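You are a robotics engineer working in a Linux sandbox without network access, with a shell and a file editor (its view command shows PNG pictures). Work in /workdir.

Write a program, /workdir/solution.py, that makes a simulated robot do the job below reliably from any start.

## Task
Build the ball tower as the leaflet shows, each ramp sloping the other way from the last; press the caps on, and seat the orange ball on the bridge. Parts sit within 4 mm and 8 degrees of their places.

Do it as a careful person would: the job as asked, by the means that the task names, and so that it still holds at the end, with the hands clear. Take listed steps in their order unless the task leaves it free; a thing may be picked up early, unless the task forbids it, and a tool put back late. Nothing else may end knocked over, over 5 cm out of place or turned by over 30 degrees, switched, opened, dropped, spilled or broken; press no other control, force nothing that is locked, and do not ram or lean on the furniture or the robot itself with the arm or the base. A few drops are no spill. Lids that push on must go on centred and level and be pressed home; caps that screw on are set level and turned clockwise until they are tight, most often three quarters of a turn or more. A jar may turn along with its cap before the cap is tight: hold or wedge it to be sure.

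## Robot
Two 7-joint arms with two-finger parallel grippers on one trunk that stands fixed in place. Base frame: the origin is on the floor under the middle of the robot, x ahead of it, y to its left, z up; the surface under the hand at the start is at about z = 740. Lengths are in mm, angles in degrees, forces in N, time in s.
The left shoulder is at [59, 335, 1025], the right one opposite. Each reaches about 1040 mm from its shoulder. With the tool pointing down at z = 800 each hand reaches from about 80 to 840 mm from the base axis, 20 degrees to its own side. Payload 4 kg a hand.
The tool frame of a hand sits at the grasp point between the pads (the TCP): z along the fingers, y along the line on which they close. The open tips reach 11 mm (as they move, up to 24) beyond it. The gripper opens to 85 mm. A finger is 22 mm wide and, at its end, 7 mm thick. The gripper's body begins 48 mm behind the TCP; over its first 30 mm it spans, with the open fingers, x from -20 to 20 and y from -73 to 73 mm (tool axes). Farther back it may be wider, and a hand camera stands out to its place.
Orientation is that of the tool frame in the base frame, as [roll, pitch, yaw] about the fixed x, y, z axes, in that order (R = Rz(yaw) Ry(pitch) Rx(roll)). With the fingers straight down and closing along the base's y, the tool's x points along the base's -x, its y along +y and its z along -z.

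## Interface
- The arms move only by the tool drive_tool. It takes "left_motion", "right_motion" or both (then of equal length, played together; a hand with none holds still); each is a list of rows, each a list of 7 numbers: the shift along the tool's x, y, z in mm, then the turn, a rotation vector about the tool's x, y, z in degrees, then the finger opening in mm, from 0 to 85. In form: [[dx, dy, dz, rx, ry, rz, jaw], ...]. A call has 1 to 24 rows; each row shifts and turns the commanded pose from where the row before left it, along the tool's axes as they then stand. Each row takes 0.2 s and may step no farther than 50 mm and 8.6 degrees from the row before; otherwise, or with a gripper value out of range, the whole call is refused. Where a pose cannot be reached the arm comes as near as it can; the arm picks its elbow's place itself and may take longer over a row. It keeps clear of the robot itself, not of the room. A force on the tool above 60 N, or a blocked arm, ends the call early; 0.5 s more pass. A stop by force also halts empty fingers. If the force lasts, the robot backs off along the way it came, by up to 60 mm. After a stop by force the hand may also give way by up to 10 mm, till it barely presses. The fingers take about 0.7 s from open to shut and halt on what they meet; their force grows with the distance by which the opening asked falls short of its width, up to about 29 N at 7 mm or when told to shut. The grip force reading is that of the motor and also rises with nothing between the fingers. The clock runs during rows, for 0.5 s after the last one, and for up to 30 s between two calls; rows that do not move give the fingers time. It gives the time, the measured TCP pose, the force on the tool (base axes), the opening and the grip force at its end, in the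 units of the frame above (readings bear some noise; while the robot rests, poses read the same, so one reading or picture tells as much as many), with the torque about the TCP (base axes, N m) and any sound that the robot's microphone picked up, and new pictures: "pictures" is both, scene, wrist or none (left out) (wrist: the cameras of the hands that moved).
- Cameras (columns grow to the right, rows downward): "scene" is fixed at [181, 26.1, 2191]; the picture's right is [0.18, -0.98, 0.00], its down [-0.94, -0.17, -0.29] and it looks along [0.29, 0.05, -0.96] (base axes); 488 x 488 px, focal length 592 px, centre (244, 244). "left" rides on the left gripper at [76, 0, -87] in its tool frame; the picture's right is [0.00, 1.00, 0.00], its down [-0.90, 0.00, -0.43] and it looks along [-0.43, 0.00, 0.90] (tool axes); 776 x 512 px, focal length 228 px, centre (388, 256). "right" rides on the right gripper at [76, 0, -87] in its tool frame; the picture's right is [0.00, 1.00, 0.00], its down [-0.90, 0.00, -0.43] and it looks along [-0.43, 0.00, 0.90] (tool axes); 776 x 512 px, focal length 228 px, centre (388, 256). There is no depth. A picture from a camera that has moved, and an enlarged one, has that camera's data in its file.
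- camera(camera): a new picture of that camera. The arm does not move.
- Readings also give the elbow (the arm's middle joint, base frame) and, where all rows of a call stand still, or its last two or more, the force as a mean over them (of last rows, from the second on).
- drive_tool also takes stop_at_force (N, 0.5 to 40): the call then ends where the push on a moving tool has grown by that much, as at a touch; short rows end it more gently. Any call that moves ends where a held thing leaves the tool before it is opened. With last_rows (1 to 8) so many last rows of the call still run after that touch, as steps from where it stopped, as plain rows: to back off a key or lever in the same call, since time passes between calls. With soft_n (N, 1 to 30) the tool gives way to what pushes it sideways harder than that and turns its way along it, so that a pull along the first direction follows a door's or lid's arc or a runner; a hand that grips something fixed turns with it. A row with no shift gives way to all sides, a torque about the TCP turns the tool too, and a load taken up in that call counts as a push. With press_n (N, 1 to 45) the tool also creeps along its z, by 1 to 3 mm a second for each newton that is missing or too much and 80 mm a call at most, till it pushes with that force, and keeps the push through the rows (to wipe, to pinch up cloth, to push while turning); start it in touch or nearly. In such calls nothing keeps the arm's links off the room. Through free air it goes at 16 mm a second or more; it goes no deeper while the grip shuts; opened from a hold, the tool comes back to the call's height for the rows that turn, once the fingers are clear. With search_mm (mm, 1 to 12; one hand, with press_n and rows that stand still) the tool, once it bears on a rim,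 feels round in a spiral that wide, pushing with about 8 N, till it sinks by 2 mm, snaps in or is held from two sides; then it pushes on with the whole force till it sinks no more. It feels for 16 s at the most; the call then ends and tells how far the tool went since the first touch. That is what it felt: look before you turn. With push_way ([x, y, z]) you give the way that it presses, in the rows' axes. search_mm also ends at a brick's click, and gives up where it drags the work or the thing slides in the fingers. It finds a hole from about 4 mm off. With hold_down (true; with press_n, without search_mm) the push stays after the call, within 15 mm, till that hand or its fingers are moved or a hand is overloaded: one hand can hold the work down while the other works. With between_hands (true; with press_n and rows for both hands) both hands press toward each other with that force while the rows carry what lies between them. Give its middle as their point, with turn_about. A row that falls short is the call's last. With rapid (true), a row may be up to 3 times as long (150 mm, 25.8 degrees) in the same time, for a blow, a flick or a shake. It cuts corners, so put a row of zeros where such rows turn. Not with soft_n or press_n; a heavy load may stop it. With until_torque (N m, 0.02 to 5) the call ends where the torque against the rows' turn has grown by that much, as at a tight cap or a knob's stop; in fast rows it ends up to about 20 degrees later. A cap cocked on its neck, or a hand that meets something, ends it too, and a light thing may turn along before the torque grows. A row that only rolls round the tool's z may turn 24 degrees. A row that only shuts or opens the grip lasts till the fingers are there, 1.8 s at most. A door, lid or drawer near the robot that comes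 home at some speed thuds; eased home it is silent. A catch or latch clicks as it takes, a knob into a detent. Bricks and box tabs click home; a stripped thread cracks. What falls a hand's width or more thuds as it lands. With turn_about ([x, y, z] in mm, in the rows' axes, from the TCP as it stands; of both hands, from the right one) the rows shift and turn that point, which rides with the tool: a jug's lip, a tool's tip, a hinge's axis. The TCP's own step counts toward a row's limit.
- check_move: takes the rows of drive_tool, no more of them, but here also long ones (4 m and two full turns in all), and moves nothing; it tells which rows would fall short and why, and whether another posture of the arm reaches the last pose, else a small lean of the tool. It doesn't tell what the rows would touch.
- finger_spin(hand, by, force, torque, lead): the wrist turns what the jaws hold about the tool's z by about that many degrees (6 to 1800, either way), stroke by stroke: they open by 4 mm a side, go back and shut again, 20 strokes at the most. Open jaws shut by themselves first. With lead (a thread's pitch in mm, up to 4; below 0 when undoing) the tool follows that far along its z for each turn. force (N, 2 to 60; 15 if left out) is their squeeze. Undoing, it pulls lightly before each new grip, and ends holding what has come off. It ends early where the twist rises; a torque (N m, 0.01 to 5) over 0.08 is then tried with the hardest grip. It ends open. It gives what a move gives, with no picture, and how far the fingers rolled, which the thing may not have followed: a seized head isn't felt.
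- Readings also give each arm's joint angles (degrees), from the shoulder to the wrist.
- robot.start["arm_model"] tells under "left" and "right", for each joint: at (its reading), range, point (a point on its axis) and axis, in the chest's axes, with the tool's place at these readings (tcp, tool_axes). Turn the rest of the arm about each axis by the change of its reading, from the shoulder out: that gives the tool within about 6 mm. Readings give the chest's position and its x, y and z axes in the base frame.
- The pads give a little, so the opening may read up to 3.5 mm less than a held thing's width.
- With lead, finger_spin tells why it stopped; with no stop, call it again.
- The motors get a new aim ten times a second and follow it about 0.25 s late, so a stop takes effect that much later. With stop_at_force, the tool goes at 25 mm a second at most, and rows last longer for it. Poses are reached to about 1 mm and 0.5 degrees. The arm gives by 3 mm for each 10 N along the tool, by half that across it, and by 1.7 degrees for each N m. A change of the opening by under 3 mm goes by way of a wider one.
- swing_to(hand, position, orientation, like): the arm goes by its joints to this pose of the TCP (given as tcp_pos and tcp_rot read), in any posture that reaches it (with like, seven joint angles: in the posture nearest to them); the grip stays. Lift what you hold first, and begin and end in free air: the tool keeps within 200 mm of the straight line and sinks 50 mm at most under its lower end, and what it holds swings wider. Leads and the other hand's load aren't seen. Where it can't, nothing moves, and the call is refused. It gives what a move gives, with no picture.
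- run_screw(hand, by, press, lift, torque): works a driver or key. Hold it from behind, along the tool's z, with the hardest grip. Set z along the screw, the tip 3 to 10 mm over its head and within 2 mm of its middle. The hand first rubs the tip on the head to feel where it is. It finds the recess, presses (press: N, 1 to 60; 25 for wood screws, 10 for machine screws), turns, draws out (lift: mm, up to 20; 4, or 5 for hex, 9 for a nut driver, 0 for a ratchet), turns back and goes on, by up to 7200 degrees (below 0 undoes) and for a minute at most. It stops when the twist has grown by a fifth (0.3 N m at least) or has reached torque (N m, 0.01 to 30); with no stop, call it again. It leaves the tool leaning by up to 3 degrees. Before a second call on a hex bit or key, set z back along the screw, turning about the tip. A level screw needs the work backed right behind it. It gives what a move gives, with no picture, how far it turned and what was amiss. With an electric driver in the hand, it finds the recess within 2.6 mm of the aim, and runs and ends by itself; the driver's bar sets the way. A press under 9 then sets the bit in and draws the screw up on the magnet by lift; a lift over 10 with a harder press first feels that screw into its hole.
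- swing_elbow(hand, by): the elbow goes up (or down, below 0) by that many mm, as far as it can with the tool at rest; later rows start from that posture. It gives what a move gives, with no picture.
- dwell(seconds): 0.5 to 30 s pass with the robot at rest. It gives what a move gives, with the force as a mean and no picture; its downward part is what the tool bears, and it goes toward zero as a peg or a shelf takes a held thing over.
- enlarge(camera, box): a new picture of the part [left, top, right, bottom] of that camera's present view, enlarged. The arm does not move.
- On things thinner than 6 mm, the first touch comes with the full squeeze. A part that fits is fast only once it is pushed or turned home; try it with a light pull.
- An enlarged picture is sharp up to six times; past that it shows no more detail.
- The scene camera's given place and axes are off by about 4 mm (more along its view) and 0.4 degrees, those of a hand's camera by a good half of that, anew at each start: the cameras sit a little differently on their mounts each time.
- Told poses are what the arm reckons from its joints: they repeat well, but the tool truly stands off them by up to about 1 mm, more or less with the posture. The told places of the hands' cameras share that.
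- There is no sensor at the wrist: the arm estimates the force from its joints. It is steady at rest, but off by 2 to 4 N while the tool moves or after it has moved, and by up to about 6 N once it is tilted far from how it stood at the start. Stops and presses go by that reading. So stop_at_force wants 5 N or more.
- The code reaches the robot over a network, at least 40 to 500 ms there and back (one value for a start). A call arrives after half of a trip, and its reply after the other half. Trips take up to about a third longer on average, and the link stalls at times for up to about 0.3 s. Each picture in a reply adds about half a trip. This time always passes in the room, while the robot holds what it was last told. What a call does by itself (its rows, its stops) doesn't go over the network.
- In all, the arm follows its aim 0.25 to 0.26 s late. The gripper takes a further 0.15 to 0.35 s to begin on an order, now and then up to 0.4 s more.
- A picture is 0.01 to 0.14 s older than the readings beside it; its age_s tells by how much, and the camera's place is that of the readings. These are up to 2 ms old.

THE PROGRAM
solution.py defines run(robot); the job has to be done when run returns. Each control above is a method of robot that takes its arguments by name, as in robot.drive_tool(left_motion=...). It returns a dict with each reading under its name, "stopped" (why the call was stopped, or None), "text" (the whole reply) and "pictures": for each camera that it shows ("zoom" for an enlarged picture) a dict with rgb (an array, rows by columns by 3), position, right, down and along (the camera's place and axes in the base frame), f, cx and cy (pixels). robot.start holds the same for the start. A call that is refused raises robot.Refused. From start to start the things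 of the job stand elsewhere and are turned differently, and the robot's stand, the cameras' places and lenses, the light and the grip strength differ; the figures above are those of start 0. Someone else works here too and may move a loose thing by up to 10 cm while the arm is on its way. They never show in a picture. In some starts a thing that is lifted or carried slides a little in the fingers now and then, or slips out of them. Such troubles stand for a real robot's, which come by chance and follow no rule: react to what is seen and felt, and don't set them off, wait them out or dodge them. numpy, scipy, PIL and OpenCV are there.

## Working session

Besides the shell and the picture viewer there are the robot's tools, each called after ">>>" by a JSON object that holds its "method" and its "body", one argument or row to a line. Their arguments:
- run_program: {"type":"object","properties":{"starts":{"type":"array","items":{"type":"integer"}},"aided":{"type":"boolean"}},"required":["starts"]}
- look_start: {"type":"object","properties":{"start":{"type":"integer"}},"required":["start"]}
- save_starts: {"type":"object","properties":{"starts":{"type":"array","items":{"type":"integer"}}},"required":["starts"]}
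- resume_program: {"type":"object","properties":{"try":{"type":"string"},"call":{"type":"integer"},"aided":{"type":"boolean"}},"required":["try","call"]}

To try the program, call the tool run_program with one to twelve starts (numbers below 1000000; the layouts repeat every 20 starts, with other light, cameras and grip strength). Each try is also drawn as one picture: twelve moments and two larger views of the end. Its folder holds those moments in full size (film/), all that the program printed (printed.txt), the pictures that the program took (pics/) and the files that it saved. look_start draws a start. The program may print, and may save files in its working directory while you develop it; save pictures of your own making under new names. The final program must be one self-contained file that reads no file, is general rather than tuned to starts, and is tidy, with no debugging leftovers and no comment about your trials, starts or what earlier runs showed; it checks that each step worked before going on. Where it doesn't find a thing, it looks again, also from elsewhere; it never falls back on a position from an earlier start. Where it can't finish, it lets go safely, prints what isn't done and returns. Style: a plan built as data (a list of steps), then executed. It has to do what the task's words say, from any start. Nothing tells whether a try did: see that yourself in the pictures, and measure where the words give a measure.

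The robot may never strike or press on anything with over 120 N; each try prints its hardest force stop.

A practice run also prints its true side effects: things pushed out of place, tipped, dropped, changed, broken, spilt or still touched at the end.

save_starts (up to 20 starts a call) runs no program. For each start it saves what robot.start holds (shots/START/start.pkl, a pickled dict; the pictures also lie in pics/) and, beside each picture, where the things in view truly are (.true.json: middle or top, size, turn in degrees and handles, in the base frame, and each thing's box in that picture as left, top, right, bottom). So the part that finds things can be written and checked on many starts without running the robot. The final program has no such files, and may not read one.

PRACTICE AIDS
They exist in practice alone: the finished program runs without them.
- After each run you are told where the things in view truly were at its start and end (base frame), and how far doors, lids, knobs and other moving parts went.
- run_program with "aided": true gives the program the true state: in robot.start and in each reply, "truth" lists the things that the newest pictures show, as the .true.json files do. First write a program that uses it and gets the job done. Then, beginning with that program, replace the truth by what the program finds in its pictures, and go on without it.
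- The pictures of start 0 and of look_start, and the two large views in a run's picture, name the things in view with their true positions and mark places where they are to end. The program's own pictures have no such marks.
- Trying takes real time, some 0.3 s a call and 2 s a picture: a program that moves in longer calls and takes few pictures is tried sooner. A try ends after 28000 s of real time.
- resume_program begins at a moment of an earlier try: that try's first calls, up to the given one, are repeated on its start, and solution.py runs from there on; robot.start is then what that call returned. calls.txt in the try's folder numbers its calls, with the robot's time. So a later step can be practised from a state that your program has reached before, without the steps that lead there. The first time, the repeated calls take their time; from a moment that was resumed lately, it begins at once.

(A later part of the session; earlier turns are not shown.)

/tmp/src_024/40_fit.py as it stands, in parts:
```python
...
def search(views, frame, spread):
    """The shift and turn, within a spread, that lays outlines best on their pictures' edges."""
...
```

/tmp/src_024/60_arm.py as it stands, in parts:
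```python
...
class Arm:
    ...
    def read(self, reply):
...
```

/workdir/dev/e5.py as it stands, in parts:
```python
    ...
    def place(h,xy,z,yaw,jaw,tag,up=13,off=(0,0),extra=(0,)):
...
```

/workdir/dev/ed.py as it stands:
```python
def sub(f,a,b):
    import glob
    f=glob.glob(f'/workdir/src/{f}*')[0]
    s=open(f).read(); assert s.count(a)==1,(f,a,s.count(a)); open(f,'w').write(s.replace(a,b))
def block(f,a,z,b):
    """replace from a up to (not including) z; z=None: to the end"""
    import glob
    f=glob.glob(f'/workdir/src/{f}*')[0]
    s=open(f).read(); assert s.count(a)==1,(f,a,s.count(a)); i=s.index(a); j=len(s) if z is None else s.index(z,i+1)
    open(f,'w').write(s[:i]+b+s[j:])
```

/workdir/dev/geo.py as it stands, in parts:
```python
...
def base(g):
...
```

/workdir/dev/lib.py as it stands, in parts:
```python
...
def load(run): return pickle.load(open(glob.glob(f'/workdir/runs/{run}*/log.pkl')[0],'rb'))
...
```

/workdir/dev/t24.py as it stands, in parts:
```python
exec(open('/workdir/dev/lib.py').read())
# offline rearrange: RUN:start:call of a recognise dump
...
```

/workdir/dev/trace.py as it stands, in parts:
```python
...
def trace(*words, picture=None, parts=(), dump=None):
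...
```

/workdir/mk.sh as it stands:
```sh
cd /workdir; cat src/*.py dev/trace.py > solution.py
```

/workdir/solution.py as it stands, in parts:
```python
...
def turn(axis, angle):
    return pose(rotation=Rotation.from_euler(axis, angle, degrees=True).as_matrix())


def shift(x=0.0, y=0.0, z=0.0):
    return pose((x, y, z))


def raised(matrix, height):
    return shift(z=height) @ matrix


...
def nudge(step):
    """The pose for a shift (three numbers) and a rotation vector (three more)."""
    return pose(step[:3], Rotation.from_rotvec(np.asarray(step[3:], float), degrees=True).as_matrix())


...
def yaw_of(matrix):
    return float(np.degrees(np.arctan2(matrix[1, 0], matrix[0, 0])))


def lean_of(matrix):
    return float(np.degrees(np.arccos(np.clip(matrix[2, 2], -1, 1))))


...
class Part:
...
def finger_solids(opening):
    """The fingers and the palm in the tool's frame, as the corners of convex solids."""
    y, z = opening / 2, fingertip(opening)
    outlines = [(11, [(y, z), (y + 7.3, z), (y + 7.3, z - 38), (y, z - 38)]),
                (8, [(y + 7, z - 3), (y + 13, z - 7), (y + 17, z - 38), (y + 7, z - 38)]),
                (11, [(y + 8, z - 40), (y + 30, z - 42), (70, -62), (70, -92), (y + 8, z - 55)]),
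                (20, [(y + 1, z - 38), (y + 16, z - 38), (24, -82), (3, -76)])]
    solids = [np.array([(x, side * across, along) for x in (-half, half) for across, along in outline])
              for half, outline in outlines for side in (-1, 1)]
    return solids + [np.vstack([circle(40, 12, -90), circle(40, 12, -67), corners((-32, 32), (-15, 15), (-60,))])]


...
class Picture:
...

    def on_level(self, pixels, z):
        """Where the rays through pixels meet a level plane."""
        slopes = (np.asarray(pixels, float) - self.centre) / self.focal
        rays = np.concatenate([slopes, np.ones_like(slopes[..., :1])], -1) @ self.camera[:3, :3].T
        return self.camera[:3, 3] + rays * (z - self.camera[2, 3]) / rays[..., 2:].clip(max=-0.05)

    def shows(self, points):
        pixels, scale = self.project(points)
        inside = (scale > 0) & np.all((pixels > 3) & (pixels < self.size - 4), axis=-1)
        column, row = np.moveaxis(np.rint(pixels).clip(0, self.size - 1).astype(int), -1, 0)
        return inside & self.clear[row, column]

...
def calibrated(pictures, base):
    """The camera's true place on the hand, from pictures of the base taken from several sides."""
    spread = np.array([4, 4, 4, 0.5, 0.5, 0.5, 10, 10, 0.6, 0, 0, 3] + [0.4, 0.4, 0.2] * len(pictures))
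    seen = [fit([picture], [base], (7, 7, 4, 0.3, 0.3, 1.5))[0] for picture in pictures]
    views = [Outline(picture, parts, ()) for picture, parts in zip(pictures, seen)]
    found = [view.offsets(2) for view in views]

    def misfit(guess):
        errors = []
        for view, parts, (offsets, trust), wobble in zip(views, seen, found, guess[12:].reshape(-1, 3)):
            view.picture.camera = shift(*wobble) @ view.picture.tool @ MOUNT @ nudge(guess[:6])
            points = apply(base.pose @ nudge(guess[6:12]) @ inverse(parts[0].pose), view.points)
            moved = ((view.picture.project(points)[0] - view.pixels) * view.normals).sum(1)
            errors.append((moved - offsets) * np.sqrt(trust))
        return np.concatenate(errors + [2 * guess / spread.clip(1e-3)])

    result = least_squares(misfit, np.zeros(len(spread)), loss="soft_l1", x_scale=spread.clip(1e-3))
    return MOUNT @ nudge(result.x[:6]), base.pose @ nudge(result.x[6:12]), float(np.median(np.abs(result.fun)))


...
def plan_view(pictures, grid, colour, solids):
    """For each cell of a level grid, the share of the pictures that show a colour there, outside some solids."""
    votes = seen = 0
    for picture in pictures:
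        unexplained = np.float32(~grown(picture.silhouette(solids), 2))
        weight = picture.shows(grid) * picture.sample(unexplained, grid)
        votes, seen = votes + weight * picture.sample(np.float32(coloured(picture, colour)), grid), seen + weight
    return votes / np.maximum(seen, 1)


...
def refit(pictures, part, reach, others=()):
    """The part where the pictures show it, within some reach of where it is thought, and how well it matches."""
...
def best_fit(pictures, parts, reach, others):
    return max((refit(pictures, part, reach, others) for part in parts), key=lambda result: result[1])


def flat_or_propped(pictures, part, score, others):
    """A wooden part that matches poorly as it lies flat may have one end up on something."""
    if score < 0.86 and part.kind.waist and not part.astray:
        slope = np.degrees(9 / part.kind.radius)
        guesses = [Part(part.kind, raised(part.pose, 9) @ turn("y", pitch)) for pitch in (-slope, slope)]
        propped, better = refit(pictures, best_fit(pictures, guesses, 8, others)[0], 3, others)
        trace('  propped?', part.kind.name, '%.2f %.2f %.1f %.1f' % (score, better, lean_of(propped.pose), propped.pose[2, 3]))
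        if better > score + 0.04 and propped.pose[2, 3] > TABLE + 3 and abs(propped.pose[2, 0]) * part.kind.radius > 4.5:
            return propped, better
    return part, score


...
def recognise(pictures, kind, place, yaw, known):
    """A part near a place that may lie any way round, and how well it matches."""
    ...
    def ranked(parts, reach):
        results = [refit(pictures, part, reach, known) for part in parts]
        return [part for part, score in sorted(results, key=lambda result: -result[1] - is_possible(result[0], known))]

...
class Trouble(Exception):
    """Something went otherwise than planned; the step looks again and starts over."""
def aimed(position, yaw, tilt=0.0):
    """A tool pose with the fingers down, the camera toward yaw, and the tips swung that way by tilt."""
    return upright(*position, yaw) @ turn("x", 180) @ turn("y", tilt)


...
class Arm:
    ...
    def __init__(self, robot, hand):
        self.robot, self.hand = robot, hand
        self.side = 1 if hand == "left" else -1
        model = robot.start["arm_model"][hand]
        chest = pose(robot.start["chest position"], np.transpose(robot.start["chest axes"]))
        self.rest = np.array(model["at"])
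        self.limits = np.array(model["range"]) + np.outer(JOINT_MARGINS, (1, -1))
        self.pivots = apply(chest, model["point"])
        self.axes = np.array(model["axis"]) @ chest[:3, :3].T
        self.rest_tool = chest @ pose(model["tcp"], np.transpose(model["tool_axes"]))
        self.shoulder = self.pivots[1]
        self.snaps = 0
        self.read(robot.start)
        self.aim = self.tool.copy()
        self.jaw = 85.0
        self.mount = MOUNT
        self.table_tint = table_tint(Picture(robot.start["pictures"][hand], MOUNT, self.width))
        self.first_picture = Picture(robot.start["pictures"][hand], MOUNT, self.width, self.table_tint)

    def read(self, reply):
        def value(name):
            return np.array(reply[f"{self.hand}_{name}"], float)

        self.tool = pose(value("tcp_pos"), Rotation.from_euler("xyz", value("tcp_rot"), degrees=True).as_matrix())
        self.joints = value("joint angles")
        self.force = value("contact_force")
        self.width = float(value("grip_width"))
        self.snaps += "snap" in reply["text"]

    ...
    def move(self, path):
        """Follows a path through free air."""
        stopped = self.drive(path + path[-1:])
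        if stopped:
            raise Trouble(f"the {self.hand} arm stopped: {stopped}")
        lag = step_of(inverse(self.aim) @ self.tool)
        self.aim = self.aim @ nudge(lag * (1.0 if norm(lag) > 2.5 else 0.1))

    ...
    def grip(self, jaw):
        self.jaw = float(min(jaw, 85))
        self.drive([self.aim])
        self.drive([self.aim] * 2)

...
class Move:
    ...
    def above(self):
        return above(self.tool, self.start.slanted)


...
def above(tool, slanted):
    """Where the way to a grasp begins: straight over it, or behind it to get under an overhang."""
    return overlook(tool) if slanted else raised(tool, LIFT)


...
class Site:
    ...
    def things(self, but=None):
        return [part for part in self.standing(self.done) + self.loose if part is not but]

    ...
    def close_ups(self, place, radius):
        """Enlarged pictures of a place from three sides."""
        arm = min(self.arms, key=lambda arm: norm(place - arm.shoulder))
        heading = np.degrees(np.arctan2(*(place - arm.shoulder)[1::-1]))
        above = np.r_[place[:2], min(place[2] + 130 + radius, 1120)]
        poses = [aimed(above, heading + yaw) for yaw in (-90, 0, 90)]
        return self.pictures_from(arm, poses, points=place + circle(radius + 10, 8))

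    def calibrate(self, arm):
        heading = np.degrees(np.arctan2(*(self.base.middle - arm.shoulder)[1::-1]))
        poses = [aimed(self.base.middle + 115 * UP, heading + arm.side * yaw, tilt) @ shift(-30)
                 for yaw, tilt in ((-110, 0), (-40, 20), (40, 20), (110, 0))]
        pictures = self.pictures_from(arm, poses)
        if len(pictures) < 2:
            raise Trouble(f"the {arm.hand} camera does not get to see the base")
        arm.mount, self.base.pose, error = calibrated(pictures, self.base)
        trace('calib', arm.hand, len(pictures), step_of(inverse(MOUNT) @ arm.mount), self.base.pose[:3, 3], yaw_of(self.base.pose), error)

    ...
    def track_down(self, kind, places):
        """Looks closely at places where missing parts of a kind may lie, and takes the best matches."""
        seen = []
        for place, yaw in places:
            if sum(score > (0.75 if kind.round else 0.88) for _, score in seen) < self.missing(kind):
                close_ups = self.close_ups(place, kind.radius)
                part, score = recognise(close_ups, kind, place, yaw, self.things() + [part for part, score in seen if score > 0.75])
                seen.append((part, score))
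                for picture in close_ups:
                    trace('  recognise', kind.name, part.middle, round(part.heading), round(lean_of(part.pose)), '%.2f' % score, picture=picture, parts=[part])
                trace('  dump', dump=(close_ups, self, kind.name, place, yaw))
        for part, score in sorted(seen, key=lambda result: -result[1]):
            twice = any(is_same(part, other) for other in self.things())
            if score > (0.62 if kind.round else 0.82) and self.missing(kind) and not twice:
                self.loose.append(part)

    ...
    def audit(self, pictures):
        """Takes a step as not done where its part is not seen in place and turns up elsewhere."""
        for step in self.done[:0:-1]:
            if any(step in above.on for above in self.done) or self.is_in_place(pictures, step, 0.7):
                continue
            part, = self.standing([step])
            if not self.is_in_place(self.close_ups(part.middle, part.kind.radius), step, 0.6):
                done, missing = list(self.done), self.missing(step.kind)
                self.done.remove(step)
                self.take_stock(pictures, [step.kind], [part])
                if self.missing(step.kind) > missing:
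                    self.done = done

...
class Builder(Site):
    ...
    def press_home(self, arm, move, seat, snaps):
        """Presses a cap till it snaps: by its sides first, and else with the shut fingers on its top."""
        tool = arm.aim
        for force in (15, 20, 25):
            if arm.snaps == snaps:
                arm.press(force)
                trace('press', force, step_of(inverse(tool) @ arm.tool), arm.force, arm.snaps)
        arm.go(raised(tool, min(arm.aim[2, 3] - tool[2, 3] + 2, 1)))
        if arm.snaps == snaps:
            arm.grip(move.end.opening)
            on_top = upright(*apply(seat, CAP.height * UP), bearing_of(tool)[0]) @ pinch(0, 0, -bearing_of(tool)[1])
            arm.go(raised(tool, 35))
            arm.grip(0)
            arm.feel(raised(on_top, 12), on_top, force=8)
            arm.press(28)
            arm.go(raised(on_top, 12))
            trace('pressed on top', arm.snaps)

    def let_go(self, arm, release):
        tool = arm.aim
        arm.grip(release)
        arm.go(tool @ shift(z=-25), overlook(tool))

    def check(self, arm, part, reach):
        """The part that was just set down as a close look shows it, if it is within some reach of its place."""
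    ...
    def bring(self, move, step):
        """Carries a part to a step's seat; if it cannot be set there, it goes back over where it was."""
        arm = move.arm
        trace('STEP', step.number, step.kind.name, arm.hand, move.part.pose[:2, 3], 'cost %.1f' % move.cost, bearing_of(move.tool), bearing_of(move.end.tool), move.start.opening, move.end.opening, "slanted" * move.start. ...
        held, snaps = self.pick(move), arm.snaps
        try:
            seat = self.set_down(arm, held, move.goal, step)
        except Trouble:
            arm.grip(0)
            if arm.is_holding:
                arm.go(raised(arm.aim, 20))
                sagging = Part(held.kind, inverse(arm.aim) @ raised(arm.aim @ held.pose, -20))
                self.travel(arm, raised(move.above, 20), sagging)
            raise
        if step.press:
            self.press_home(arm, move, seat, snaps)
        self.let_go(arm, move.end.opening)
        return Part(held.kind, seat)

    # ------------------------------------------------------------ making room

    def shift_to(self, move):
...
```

```bash
cd /workdir && grep -h -B2 -A1 -E " press (15|20|25)" runs/02[2-4]_*/trace.txt | grep -E "down|press|placed" | cut -c1-110 | head -100
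```

```text
 890 c313 down [0.2 0.7 0.2 0.1 0.1 0.1] [ 2.4 -0.9  0.7] 20.8 
 898 c314 press 15 [ 0.4 -0.1  0.4  0.1  0.5  0.1] [ 0.7 -0.5 16.6] 1 
 916 c319 placed [ 0.7 -0.3 -1.1  0.1  0.2  0. ] off 1.3 1.00 [p60]
 949 c329 down [ 1.  -1.2 -0.6 -0.   0.2 -0.5] [-0.4 -1.6  6.1] 20.8 
 960 c330 press 15 [ 1.1 -1.4 -0.8 -0.   0.6 -0.5] [-1.6 -0.8 14.6] 2 
 979 c335 placed [-0.6  0.1 -1.4  0.1  0.1  0. ] off 1.6 1.00 [p63]
1002 c342 down [-0.4  0.3  0.2 -0.1  0.  -0. ] [0.2 0.1 1.8] 20.8 
1013 c343 press 15 [-0.3 -0.3  3.9  0.3  0.1 -0. ] [-0.1 -0.3 10.5] 1 
1031 c348 placed [ 0.4  0.2 -1.   0.2 -0.3  0. ] off 1.1 1.00 [p60]
1074 c359 down [-0.2  0.  -0.1 -0.1 -0.   0.3] [-0.2  0.2  2.2] 20.8 
1087 c360 press 15 [-0.5 -0.3  1.9  0.3  0.4  0.2] [-0.8  1.2 12.1] 2 
1103 c365 placed [-0.5  0.7 -1.6  0.1  0.1  0. ] off 1.8 1.00 [p63]
1181 c393 down [-0.5 -0.1 -0.2  0.   0.1 -0.1] [-0.1  0.1  3.4] 20.9 
1193 c394 press 15 [-0.4 -0.9  0.9  0.3  0.1 -0.1] [-1.1  1.2 13. ] 1 
1214 c399 placed [-0.6  0.7 -0.9  0.2  0.   0. ] off 1.2 1.00 [p74]
1245 c410 down [-0.4 -0.3  0.4  0.  -0.1 -0.1] [ 1.6 -2.1  1.9] 20.9 
1254 c411 press 15 [ 0.3  0.9  2.5 -0.2  0.5 -0.3] [ 0.4 -1.9 12.2] 1 
1269 c416 placed [ 0.6 -0.  -1.   0.1  0.1  0. ] off 1.2 1.00 [p77]
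1133 c406 down [-0.  -0.   1.4 -0.   0.1 -0. ] [0.  2.2 0.3] 20.5 
1145 c407 press 15 [ 0.2  0.7  1.3 -0.1  0.3 -0. ] [-2.6  2.4 15.1] 1 
1165 c412 placed [-0.  -0.4 -1.8  0.   0.2  0. ] off 1.8 0.98 [p79]
1203 c422 down [ 0.6  0.7  0.4  0.2  0.1 -0.1] [-2.6 -0.5  3.1] 20.5 
1219 c423 press 15 [ 1.1  0.9  1.1 -0.2  0.7 -0.2] [-3.6  0.7 13.7] 2 
1240 c428 placed [ 0.6  0.3 -2.  -0.   0.1  0. ] off 2.1 1.00 [p82]
1104 c304 down [ 0.3  0.5  0.1  0.1 -0.1  0.3] [-1.4 -0.1  1.1] 20.9 
1114 c305 press 15 [ 0.1 -0.4  0.6  0.7  0.4  0.5] [-1.6  1.3 13.9] 1 
1134 c310 placed [ 0.4 -0.7 -1.2  0.1  0.1  0. ] off 1.5 1.00 [p60]
1172 c321 down [ 0.1  0.2  0.6 -0.2  0.1  0.1] [ 1.8 -1.5  1.1] 20.9 
1184 c322 press 15 [ 0.6  0.7  0.7 -0.6  0.6  0.1] [ 0.7 -2.2 14. ] 1 
1205 c327 placed [-0.5 -0.4 -2.1 -0.1  0.1  0. ] off 2.2 1.00 [p63]
1084 c344 down [ 0.2 -0.4  0.2  0.  -0.3  0.2] [-1.9 -0.8  2. ] 20.7 
1096 c345 press 15 [ 0.1 -1.2  0.3  0.5 -0.2  0.2] [-2.2  0.5 14.4] 1 
1113 c350 placed [ 0.3 -0.4 -0.  -0.1 -0.  -0. ] off 0.5 1.00 [p67]
1147 c361 down [ 0.5 -0.  -2.5 -0.2  0.4  0.1] [0.5 0.2 3.2] 20.7 
1161 c362 press 15 [ 1.3  0.7 -2.2 -0.5  1.   0.1] [-0.6 -1.7 14.3] 1 
1179 c367 placed [-0.7 -0.4 -1.3  0.2  0.2  0. ] off 1.5 1.00 [p70]
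1739 c438 down [-0.5  0.5 -0.5 -0.  -0.   0.1] [0.8 1.4 3.7] 20.9 
1751 c439 press 15 [-0.8 -0.1  2.   0.4  0.2  0.1] [ 1.   1.4 11.2] 1 
1773 c444 placed [-0.1  0.4 -0.8  0.2  0.   0. ] off 0.9 1.00 [p84]
1416 c451 down [-0.5 -0.4 -1.1  0.2 -0.  -0.1] [-0.7  0.6  4.1] 20.9 
1425 c452 press 15 [-0.6 -0.1 -0.5  0.5  0.1 -0.1] [-0.4  1.  13.1] 1 
1442 c457 placed [-0.3  1.3 -1.4 -0.   0.1  0. ] off 1.9 1.00 [p84]
1473 c467 down [-0.2 -0.9 -0.1 -0.2  0.   0.1] [-0.4  1.2  3.5] 20.9 
1484 c468 press 15 [-0.2 -1.   1.5  0.1  0.2  0.2] [-0.4  2.9 11.7] 2 
1507 c473 placed [ 0.  -0.3 -1.   0.2  0.1  0. ] off 1.1 1.00 [p87]
1713 c479 down [ 0.1  0.4 -0.1 -0.   0.1  0.1] [-0.3  0.1  0.6] 20.8 
1725 c480 press 15 [ 0.4 -0.2  1.3  0.1  0.7  0.1] [-1.6  1.4 13.5] 1 
1748 c485 placed [-0.6 -0.2 -1.3 -0.   0.1  0. ] off 1.4 1.00 [p94]
1783 c495 down [ 0.1  0.6  1.   0.2 -0.1  0.1] [-1.2 -0.8  2.4] 20.8 
1794 c496 press 15 [0.2 0.4 0.8 0.3 0.6 0.1] [-1.6  1.7 12. ] 2 
1813 c501 placed [ 0.7 -0.2 -1.   0.   0.1  0. ] off 1.3 1.00 [p97]
1350 c423 down [ 0.5 -1.1 -0.  -0.2  0.1  0.2] [-0.9  1.7  0.8] 20.4 
1362 c424 press 15 [ 0.4 -0.3  0.6 -0.4  0.8  0.1] [-0.1  1.2 12.6] 1 
1382 c429 placed [-1.   0.3 -1.9 -0.   0.1  0. ] off 2.2 1.00 [p86]
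1490 c470 down [-0.  -0.7 -0.8  0.  -0.1 -0.1] [-0.7 -1.3  2.8] 20.4 
1505 c471 press 15 [ 0.4 -1.9  0.2  0.4  0.2 -0.1] [-1.9 -1.3 12.5] 1 
1538 c476 placed [-1.4 -0.2 -1.3 -0.  -0.   0. ] off 1.9 1.00 [p96]
1517 c486 down [ 0.2  0.3 -0.5 -0.1  0.1 -0. ] [1.9 0.1 2.6] 20.9 
1530 c487 press 15 [ 0.5  1.  -0.1 -0.3  0.4  0.1] [ 0.6  0.6 13.9] 1 
1559 c492 placed [-0.7  0.2 -0.8 -0.1  0.1  0. ] off 1.1 0.99 [p96]
1609 c502 down [-0.2 -0.3 -0.   0.2  0.3  0. ] [ 1.2 -0.2  2. ] 20.9 
1624 c503 press 15 [ 0.5 -0.2  0.5 -0.2  1.  -0.1] [ 0.2  1.  13.2] 2 
1651 c508 placed [-0.5  0.7 -1.4 -0.  -0.3  0. ] off 1.7 1.00 [p99]
2699 c534 down [ 0.3  1.1  0.1 -0.   0.1  0.4] [-0.7  1.2  2.3] 20.9 
2707 c535 press 15 [-0.2  0.4  1.9  0.3  0.3  0.6] [-0.9  0.6 12.8] 1 
2731 c540 placed [-0.6  0.3 -0.9  0.1 -0.   0. ] off 1.1 1.00 [p108]
2779 c551 down [-0.5  0.4 -0.1  0.1 -0.1  0.3] [-1.5 -0.7  3.6] 20.4 
2796 c552 press 15 [-0.7  0.1  0.8 -0.3  0.5 -0.3] [-0.9 -2.5 13.1] 1 
2823 c557 placed [-0.2  0.1 -1.4 -0.   0.1  0. ] off 1.5 1.00 [p111]
1935 c538 down [-0.2 -0.   0.  -0.  -0.2 -0.1] [ 0.9 -0.3  1.4] 20.8 
1945 c539 press 15 [-0.1 -0.9 -0.1  0.5 -0.1 -0.1] [-0.1  0.  14.2] 1 
1960 c544 placed [ 0.4  0.  -1.   0.2 -0.2  0. ] off 1.1 1.00 [p111]
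1991 c555 down [ 0.5  0.3  0.5 -0.  -0.   0.4] [1.  0.7 3.7] 20.8 
2006 c556 press 15 [ 0.9 -0.2  0.4  0.2  0.6  0.4] [ 0.5  2.1 13.7] 2 
2031 c561 placed [ 0.2 -0.8 -1.3  0.4 -0.2  0. ] off 1.6 1.00 [p114]
2319 c453 down [ 0.5  0.7  0.3  0.1 -0.3  0. ] [-0.6  0.   2. ] 20.7 
2326 c454 press 15 [ 0.4  0.8  4.   0.4 -0.3 -0.1] [-0.2  1.1 11.7] 1 
1580 c490 down [ 0.5  0.2 -0.4 -0.   0.1 -0.1] [ 1.3 -1.   5.9] 20.8 
1588 c491 press 15 [ 1.6  0.  -0.8  0.1  0.4 -0.1] [-0.2 -2.7 14. ] 1 
1603 c496 placed [ 0.1 -0.  -0.1  0.1 -0.1  0. ] off 0.2 1.00 [p96]
1641 c508 down [-0.6 -0.4 -0.3  0.1  0.2  0.1] [-0.2  1.8  2.9] 20.8 
1650 c509 press 15 [-0.  -1.1 -0.2  0.5  0.4  0.4] [-0.3  1.9 15.6] 1 
1665 c514 placed [ 0.3 -0.1 -0.8 -0.1  0.3  0. ] off 0.9 1.00 [p99]
2012 c545 down [ 0.5 -0.3 -0.5 -0.1  0.2 -0.1] [0.3 1.6 4.8] 20.8 
2021 c546 press 15 [ 0.9 -0.3  0.5  0.3  0.5 -0.1] [ 0.5  1.8 13.4] 1 
2047 c551 placed [ 0.7  1.1 -1.8 -0.   0.1  0. ] off 2.3 1.00 [p116]
2110 c561 down [ 0.3  0.1 -0.7 -0.1  0.  -0.5] [1.1 0.6 8. ] 20.8 
2120 c562 press 15 [ 0.1 -0.4  0.3 -0.   0.2 -0.4] [-0.4  1.4 12.9] 2 
2136 c567 placed [ 0.  -0.8 -1.8  0.1  0.2  0. ] off 1.9 0.98 [p119]
```

```bash
cd /workdir && python3 - <<'E'
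import pickle,re,glob
for d in sorted(glob.glob('runs/02[2-4]_*')):
    tr=open(d+'/trace.txt').read().splitlines()
    L={n:r for n,t,r in pickle.load(open(d+'/truth.pkl','rb'))}
    hand=None
    for l in tr:
        m=re.search(r'STEP 13 cap (\w+)',l)
        if m: hand=m.group(1)
        m=re.search(r'c(\d+) press 15',l)
        if m:
            c=int(m.group(1)); print(d[5:],hand,[ (round(L[k][hand+'_tcp_pos'][2],1),L[k][hand+'_grip_width']) for k in range(c-1,c+4)])
E
```

```text
022_start179 left [(1016.1, 20.8), (1014.4, 20.8), (1014.5, 20.8), (1014.8, 25.6), (1014.8, 25.6)]
022_start179 left [(1016.5, 20.8), (1015.2, 20.8), (1015.1, 20.8), (1015.2, 36.8), (1015.3, 36.8)]
022_start180 left [(1015.5, 20.8), (1010.3, 20.8), (1010.3, 20.8), (1010.3, 26.0), (1010.5, 26.0)]
022_start180 left [(1016.0, 20.8), (1012.5, 20.8), (1012.7, 20.8), (1012.6, 37.2), (1012.8, 37.2)]
022_start181 left [(1018.1, 20.9), (1015.5, 20.9), (1015.4, 20.9), (1015.5, 37.3), (1015.6, 37.3)]
022_start181 right [(1017.7, 20.9), (1014.4, 20.9), (1014.6, 20.9), (1014.7, 25.9), (1014.7, 25.9)]
022_start182 left [(1014.7, 20.5), (1013.3, 20.5), (1013.4, 20.5), (1013.6, 25.5), (1013.6, 25.5)]
022_start182 left [(1016.3, 20.5), (1014.4, 20.5), (1014.3, 20.5), (1014.5, 36.7), (1014.5, 36.7)]
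022_start183 left [(1018.7, 20.9), (1016.7, 20.5), (1016.7, 20.5), (1017.0, 25.9), (1017.1, 25.9)]
022_start183 right [(1018.0, 20.9), (1016.5, 20.9), (1016.3, 20.9), (1016.4, 25.6), (1016.5, 25.6)]
022_start184 left [(1016.5, 20.7), (1014.9, 20.7), (1014.9, 20.7), (1015.0, 26.0), (1015.2, 26.0)]
022_start184 right [(1018.1, 20.7), (1016.5, 20.7), (1016.3, 20.7), (1016.6, 26.0), (1016.7, 26.0)]
023_start185 left [(1018.2, 20.9), (1014.2, 20.9), (1014.2, 20.9), (1014.3, 36.8), (1014.4, 36.8)]
023_start186 left [(1018.0, 20.9), (1015.9, 20.9), (1015.8, 20.9), (1015.9, 36.7), (1016.0, 36.7)]
023_start186 left [(1017.3, 20.9), (1014.2, 20.9), (1013.9, 20.9), (1014.0, 37.3), (1014.1, 37.3)]
023_start187 left [(1018.2, 20.8), (1015.4, 20.8), (1015.5, 20.8), (1015.7, 36.8), (1015.7, 36.8)]
023_start187 left [(1018.1, 20.8), (1016.8, 20.8), (1016.8, 20.8), (1016.9, 36.8), (1016.9, 36.8)]
023_start188 left [(1017.1, 20.4), (1015.0, 20.4), (1015.1, 20.4), (1015.2, 36.7), (1015.4, 36.7)]
023_start188 right [(1015.5, 20.4), (1013.0, 20.4), (1012.9, 20.4), (1013.1, 25.7), (1013.1, 25.7)]
023_start189 left [(1016.0, 20.9), (1014.1, 20.9), (1014.1, 20.9), (1014.4, 26.0), (1014.4, 26.0)]
023_start189 left [(1018.4, 20.9), (1016.8, 20.9), (1016.9, 20.9), (1016.9, 36.8), (1017.1, 36.8)]
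024_start185 left [(1018.1, 20.9), (1014.7, 20.9), (1014.8, 20.9), (1014.9, 37.2), (1015.0, 37.2)]
024_start185 right [(1016.9, 20.4), (1014.4, 20.4), (1014.5, 20.4), (1014.5, 26.0), (1014.6, 26.0)]
024_start190 left [(1015.8, 20.8), (1014.4, 20.8), (1014.4, 20.8), (1014.6, 26.4), (1014.7, 26.4)]
024_start190 left [(1017.7, 20.8), (1016.5, 20.8), (1016.6, 20.8), (1016.5, 25.6), (1016.8, 25.6)]
024_start191 left [(1015.7, 20.7), (1010.5, 20.7), (1010.8, 20.7), (1011.7, 25.9), (1011.9, 25.9)]
024_start193 right [(1014.4, 20.8), (1013.3, 20.8), (1013.4, 20.8), (1013.6, 26.0), (1013.6, 26.0)]
024_start193 left [(1018.0, 20.8), (1016.7, 20.8), (1016.7, 20.8), (1016.9, 25.5), (1017.0, 25.5)]
024_start194 right [(1016.6, 20.8), (1014.2, 20.5), (1014.1, 20.5), (1014.3, 36.8), (1014.4, 36.8)]
024_start194 right [(1014.3, 20.8), (1011.8, 20.8), (1011.8, 20.8), (1011.9, 25.9), (1012.0, 25.9)]
```

```bash
cd /workdir && cat dev/ed.py && cat > /tmp/e1.py <<'E'
import sys; sys.path.insert(0,'/workdir/dev')
from ed import *
sub('40', "base.pose @ nudge(result.x[6:12]), float(np.median(np.abs(result.fun)))", "base.pose @ nudge(result.x[6:12])")
sub('40', '"""The camera\'s true place on the hand, from pictures of the base taken from several sides."""', '"""The camera\'s true place on the hand and the base\'s pose, from pictures of the base taken from several sides."""')
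sub('85', "arm.mount, self.base.pose, error = calibrated", "arm.mount, self.base.pose = calibrated")
sub('85', "yaw_of(self.base.pose), error)", "yaw_of(self.base.pose))")
sub('85', """                for picture in close_ups:
                    trace(""", """                for picture in close_ups: trace(""")
sub('85', """        for picture in pictures:
            trace('view'""", """        for picture in pictures: trace('view'""")
sub('50', """        guesses = [Part(part.kind, raised(part.pose, 9) @ turn("y", pitch)) for pitch in (-slope, slope)]
        propped, better = refit(pictures, best_fit(pictures, guesses, 8, others)[0], 3, others)""",
"""        sloping = [Part(part.kind, raised(part.pose, 9) @ turn("y", pitch)) for pitch in (-slope, slope)]
        propped, better = refit(pictures, best_fit(pictures, sloping, 8, others)[0], 3, others)""")
sub('60', """        self.snaps += "snap" in reply["text"]""", """        self.snaps += ("snap" in reply["text"]) - ("pop" in reply["text"])""")
sub('60', """        self.snaps = 0
""", """        self.snaps = 0  # the caps heard to snap home, less those heard to pop off again
""")
sub('90', """        if arm.snaps == snaps:
            arm.grip(move.end.opening)
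            on_top""", """        arm.grip(move.end.opening)
        if arm.snaps == snaps:
            on_top""")
sub('90', """        self.let_go(arm, move.end.opening)
        return Part(held.kind, seat)""", """        self.let_go(arm, move.end.opening)
        if step.press and arm.snaps == snaps:
            self.loose.append(Part(held.kind, seat, doubtful=True))
            raise Trouble(f"the {held.kind.name} does not snap home")
        return Part(held.kind, seat)""")
E
python3 /tmp/e1.py && cat > fin.sh <<'E'
cd /workdir; cat src/*.py | grep -v -E '^\s*(for [a-z]+ in [a-z_]+: )?trace\(' > solution.py
E
sh fin.sh && grep -n trace solution.py; python3 -c "import ast;ast.parse(open('/workdir/solution.py').read())"; awk 'length>130' solution.py; wc solution.py
```

```text
def sub(f,a,b):
    import glob
    f=glob.glob(f'/workdir/src/{f}*')[0]
    s=open(f).read(); assert s.count(a)==1,(f,a,s.count(a)); open(f,'w').write(s.replace(a,b))
def block(f,a,z,b):
    """replace from a up to (not including) z; z=None: to the end"""
    import glob
    f=glob.glob(f'/workdir/src/{f}*')[0]
    s=open(f).read(); assert s.count(a)==1,(f,a,s.count(a)); i=s.index(a); j=len(s) if z is None else s.index(z,i+1)
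    open(f,'w').write(s[:i]+b+s[j:])
                part, score = recognise(close_ups, kind, place, yaw, self.things() + [part for part, score in seen if score > 0.75])
            self.loose.append(Part(placed.kind, shift(*(self.check(move.arm, placed, 8).middle - placed.middle)[:2]) @ placed.pose))
 2021 11651 95291 solution.py
```

```bash
cd /workdir && cat > dev/lint.py <<'E'
import ast,re,collections,builtins
src=open('/workdir/solution.py').read(); tree=ast.parse(src)
loads=collections.Counter()
for n in ast.walk(tree):
    if isinstance(n,ast.Name) and isinstance(n.ctx,ast.Load): loads[n.id]+=1
    if isinstance(n,ast.Attribute) and isinstance(n.ctx,ast.Load): loads[n.attr]+=1
glob=set(dir(builtins))
for n in tree.body:
    if isinstance(n,(ast.FunctionDef,ast.ClassDef)): glob.add(n.name)
    elif isinstance(n,(ast.Import,ast.ImportFrom)):
        for a in n.names: glob.add(a.asname or a.name)
    else:
        for m in ast.walk(n):
            if isinstance(m,ast.Name) and isinstance(m.ctx,ast.Store): glob.add(m.id)
for g in glob-set(dir(builtins)):
    if not loads[g]: print('unused global',g)
for n in ast.walk(tree):
    if isinstance(n,ast.FunctionDef):
        if not loads[n.name] and not n.name.startswith('__'): print('unused def',n.name)
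        st={m.id for m in ast.walk(n) if isinstance(m,ast.Name) and isinstance(m.ctx,ast.Store)}|{a.arg for a in n.args.args}
        ld={m.id for m in ast.walk(n) if isinstance(m,ast.Name) and isinstance(m.ctx,ast.Load)}
        for v in st-ld-{'_','self'}: print('unused local',n.name,v)
        for v in st&(glob-set(dir(builtins))): print('shadows',n.name,v)
    if isinstance(n,ast.Attribute) and isinstance(n.ctx,ast.Store) and not loads[n.attr]: print('unused attr',n.attr)
for top in tree.body:
    if isinstance(top,(ast.FunctionDef,ast.ClassDef)):
        names=set()
        for m in ast.walk(top):
            if isinstance(m,ast.Name) and isinstance(m.ctx,ast.Store): names.add(m.id)
            if isinstance(m,ast.arg): names.add(m.arg)
            if isinstance(m,ast.FunctionDef): names.add(m.name)
            if isinstance(m,ast.ExceptHandler) and m.name: names.add(m.name)
        for m in ast.walk(top):
            if isinstance(m,ast.Name) and isinstance(m.ctx,ast.Load) and m.id not in names|glob: print('undefined',top.name,m.id)
E
python3 dev/lint.py
```

```text
unused global run
shadows shift x
shadows shift z
shadows upright x
shadows upright z
shadows circle z
shadows add_peg x
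shadows add_peg z
shadows base_shape x
shadows base_shape z
shadows add_end_blocks x
shadows ramp_shape x
shadows ramp_shape z
shadows bridge_shape z
shadows catch_shape x
shadows slab spans
shadows drum x
shadows beam_bulk x
shadows finger_solids x
shadows finger_solids outlines
shadows finger_solids z
shadows level_grid z
shadows hints z
unused local recognise score
shadows recognise x
shadows route z
shadows upright_grasps x
shadows fallen_grasps x
shadows grasps_of x
unused def run
shadows ring z
shadows plate x
shadows plate z
shadows lathe z
shadows on_floor x
shadows skin spans
shadows __init__ table_tint
unused def on_level
shadows on_level z
unused local ranked score
shadows obstacles x
shadows obstacles z
shadows way_up z
shadows choices z
shadows wooden_holds x
shadows pictures_from z
shadows overview x
shadows close_ups above
shadows get_to_know x
shadows audit above
shadows look_again x
```

```bash
cd /workdir && grep -n "on_level" dev/*.py | head -3; cat > /tmp/e2.py <<'E'
import sys; sys.path.insert(0,'/workdir/dev')
from ed import *
block('40', "    def on_level(self, pixels, z):", "    def shows(self, points):", "")
sub('30', "    outlines = [(11, [(y, z)", "    sections = [(11, [(y, z)")
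sub('30', """for x in (-half, half) for across, along in outline])
              for half, outline in outlines for side""", """for x in (-half, half) for across, along in section])
              for half, section in sections for side""")
sub('85', """        above = np.r_[place[:2], min(place[2] + 130 + radius, 1120)]
        poses = [aimed(above, heading""", """        position = np.r_[place[:2], min(place[2] + 130 + radius, 1120)]
        poses = [aimed(position, heading""")
sub('85', "any(step in above.on for above in self.done)", "any(step in later.on for later in self.done)")
sub('50', "return [part for part, score in sorted(results,", "return [part for part, _ in sorted(results,")
sub('85', """                part, score = recognise(close_ups, kind, place, yaw, self.things() + [part for part, score in seen if score > 0.75])
                seen.append((part, score))
                for picture in close_ups: trace('  recognise', kind.name, part.middle, round(part.heading), round(lean_of(part.pose)), '%.2f' % score, picture=picture, parts=[part])""",
"""                known = self.things() + [part for part, score in seen if score > 0.75]
                seen.append(recognise(close_ups, kind, place, yaw, known))
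                for picture in close_ups: trace('  recognise', kind.name, seen[-1][0].middle, round(seen[-1][0].heading), round(lean_of(seen[-1][0].pose)), '%.2f' % seen[-1][1], picture=picture, parts=[seen[-1][0]])""")
sub('90', """            self.loose.append(Part(placed.kind, shift(*(self.check(move.arm, placed, 8).middle - placed.middle)[:2]) @ placed.pose))""",
"""            off = self.check(move.arm, placed, 8).middle - placed.middle
            self.loose.append(Part(placed.kind, shift(*off[:2]) @ placed.pose))""")
E
python3 /tmp/e2.py && sh fin.sh && python3 dev/lint.py | grep -v -E "shadows .* (x|z|spans)$"; awk 'length>122' solution.py | wc -l; cp -r src /tmp/src_025
```

```text
unused global run
unused def run
shadows __init__ table_tint
11
```

```bash
cd /workdir && sh mk.sh && tail -3 solution.py
```

```text
    try: _run(_Spy(robot))
    except Exception: print(traceback.format_exc()[-150:]); trace(traceback.format_exc())
    pickle.dump(_LOG, open('truth.pkl', 'wb'))
```

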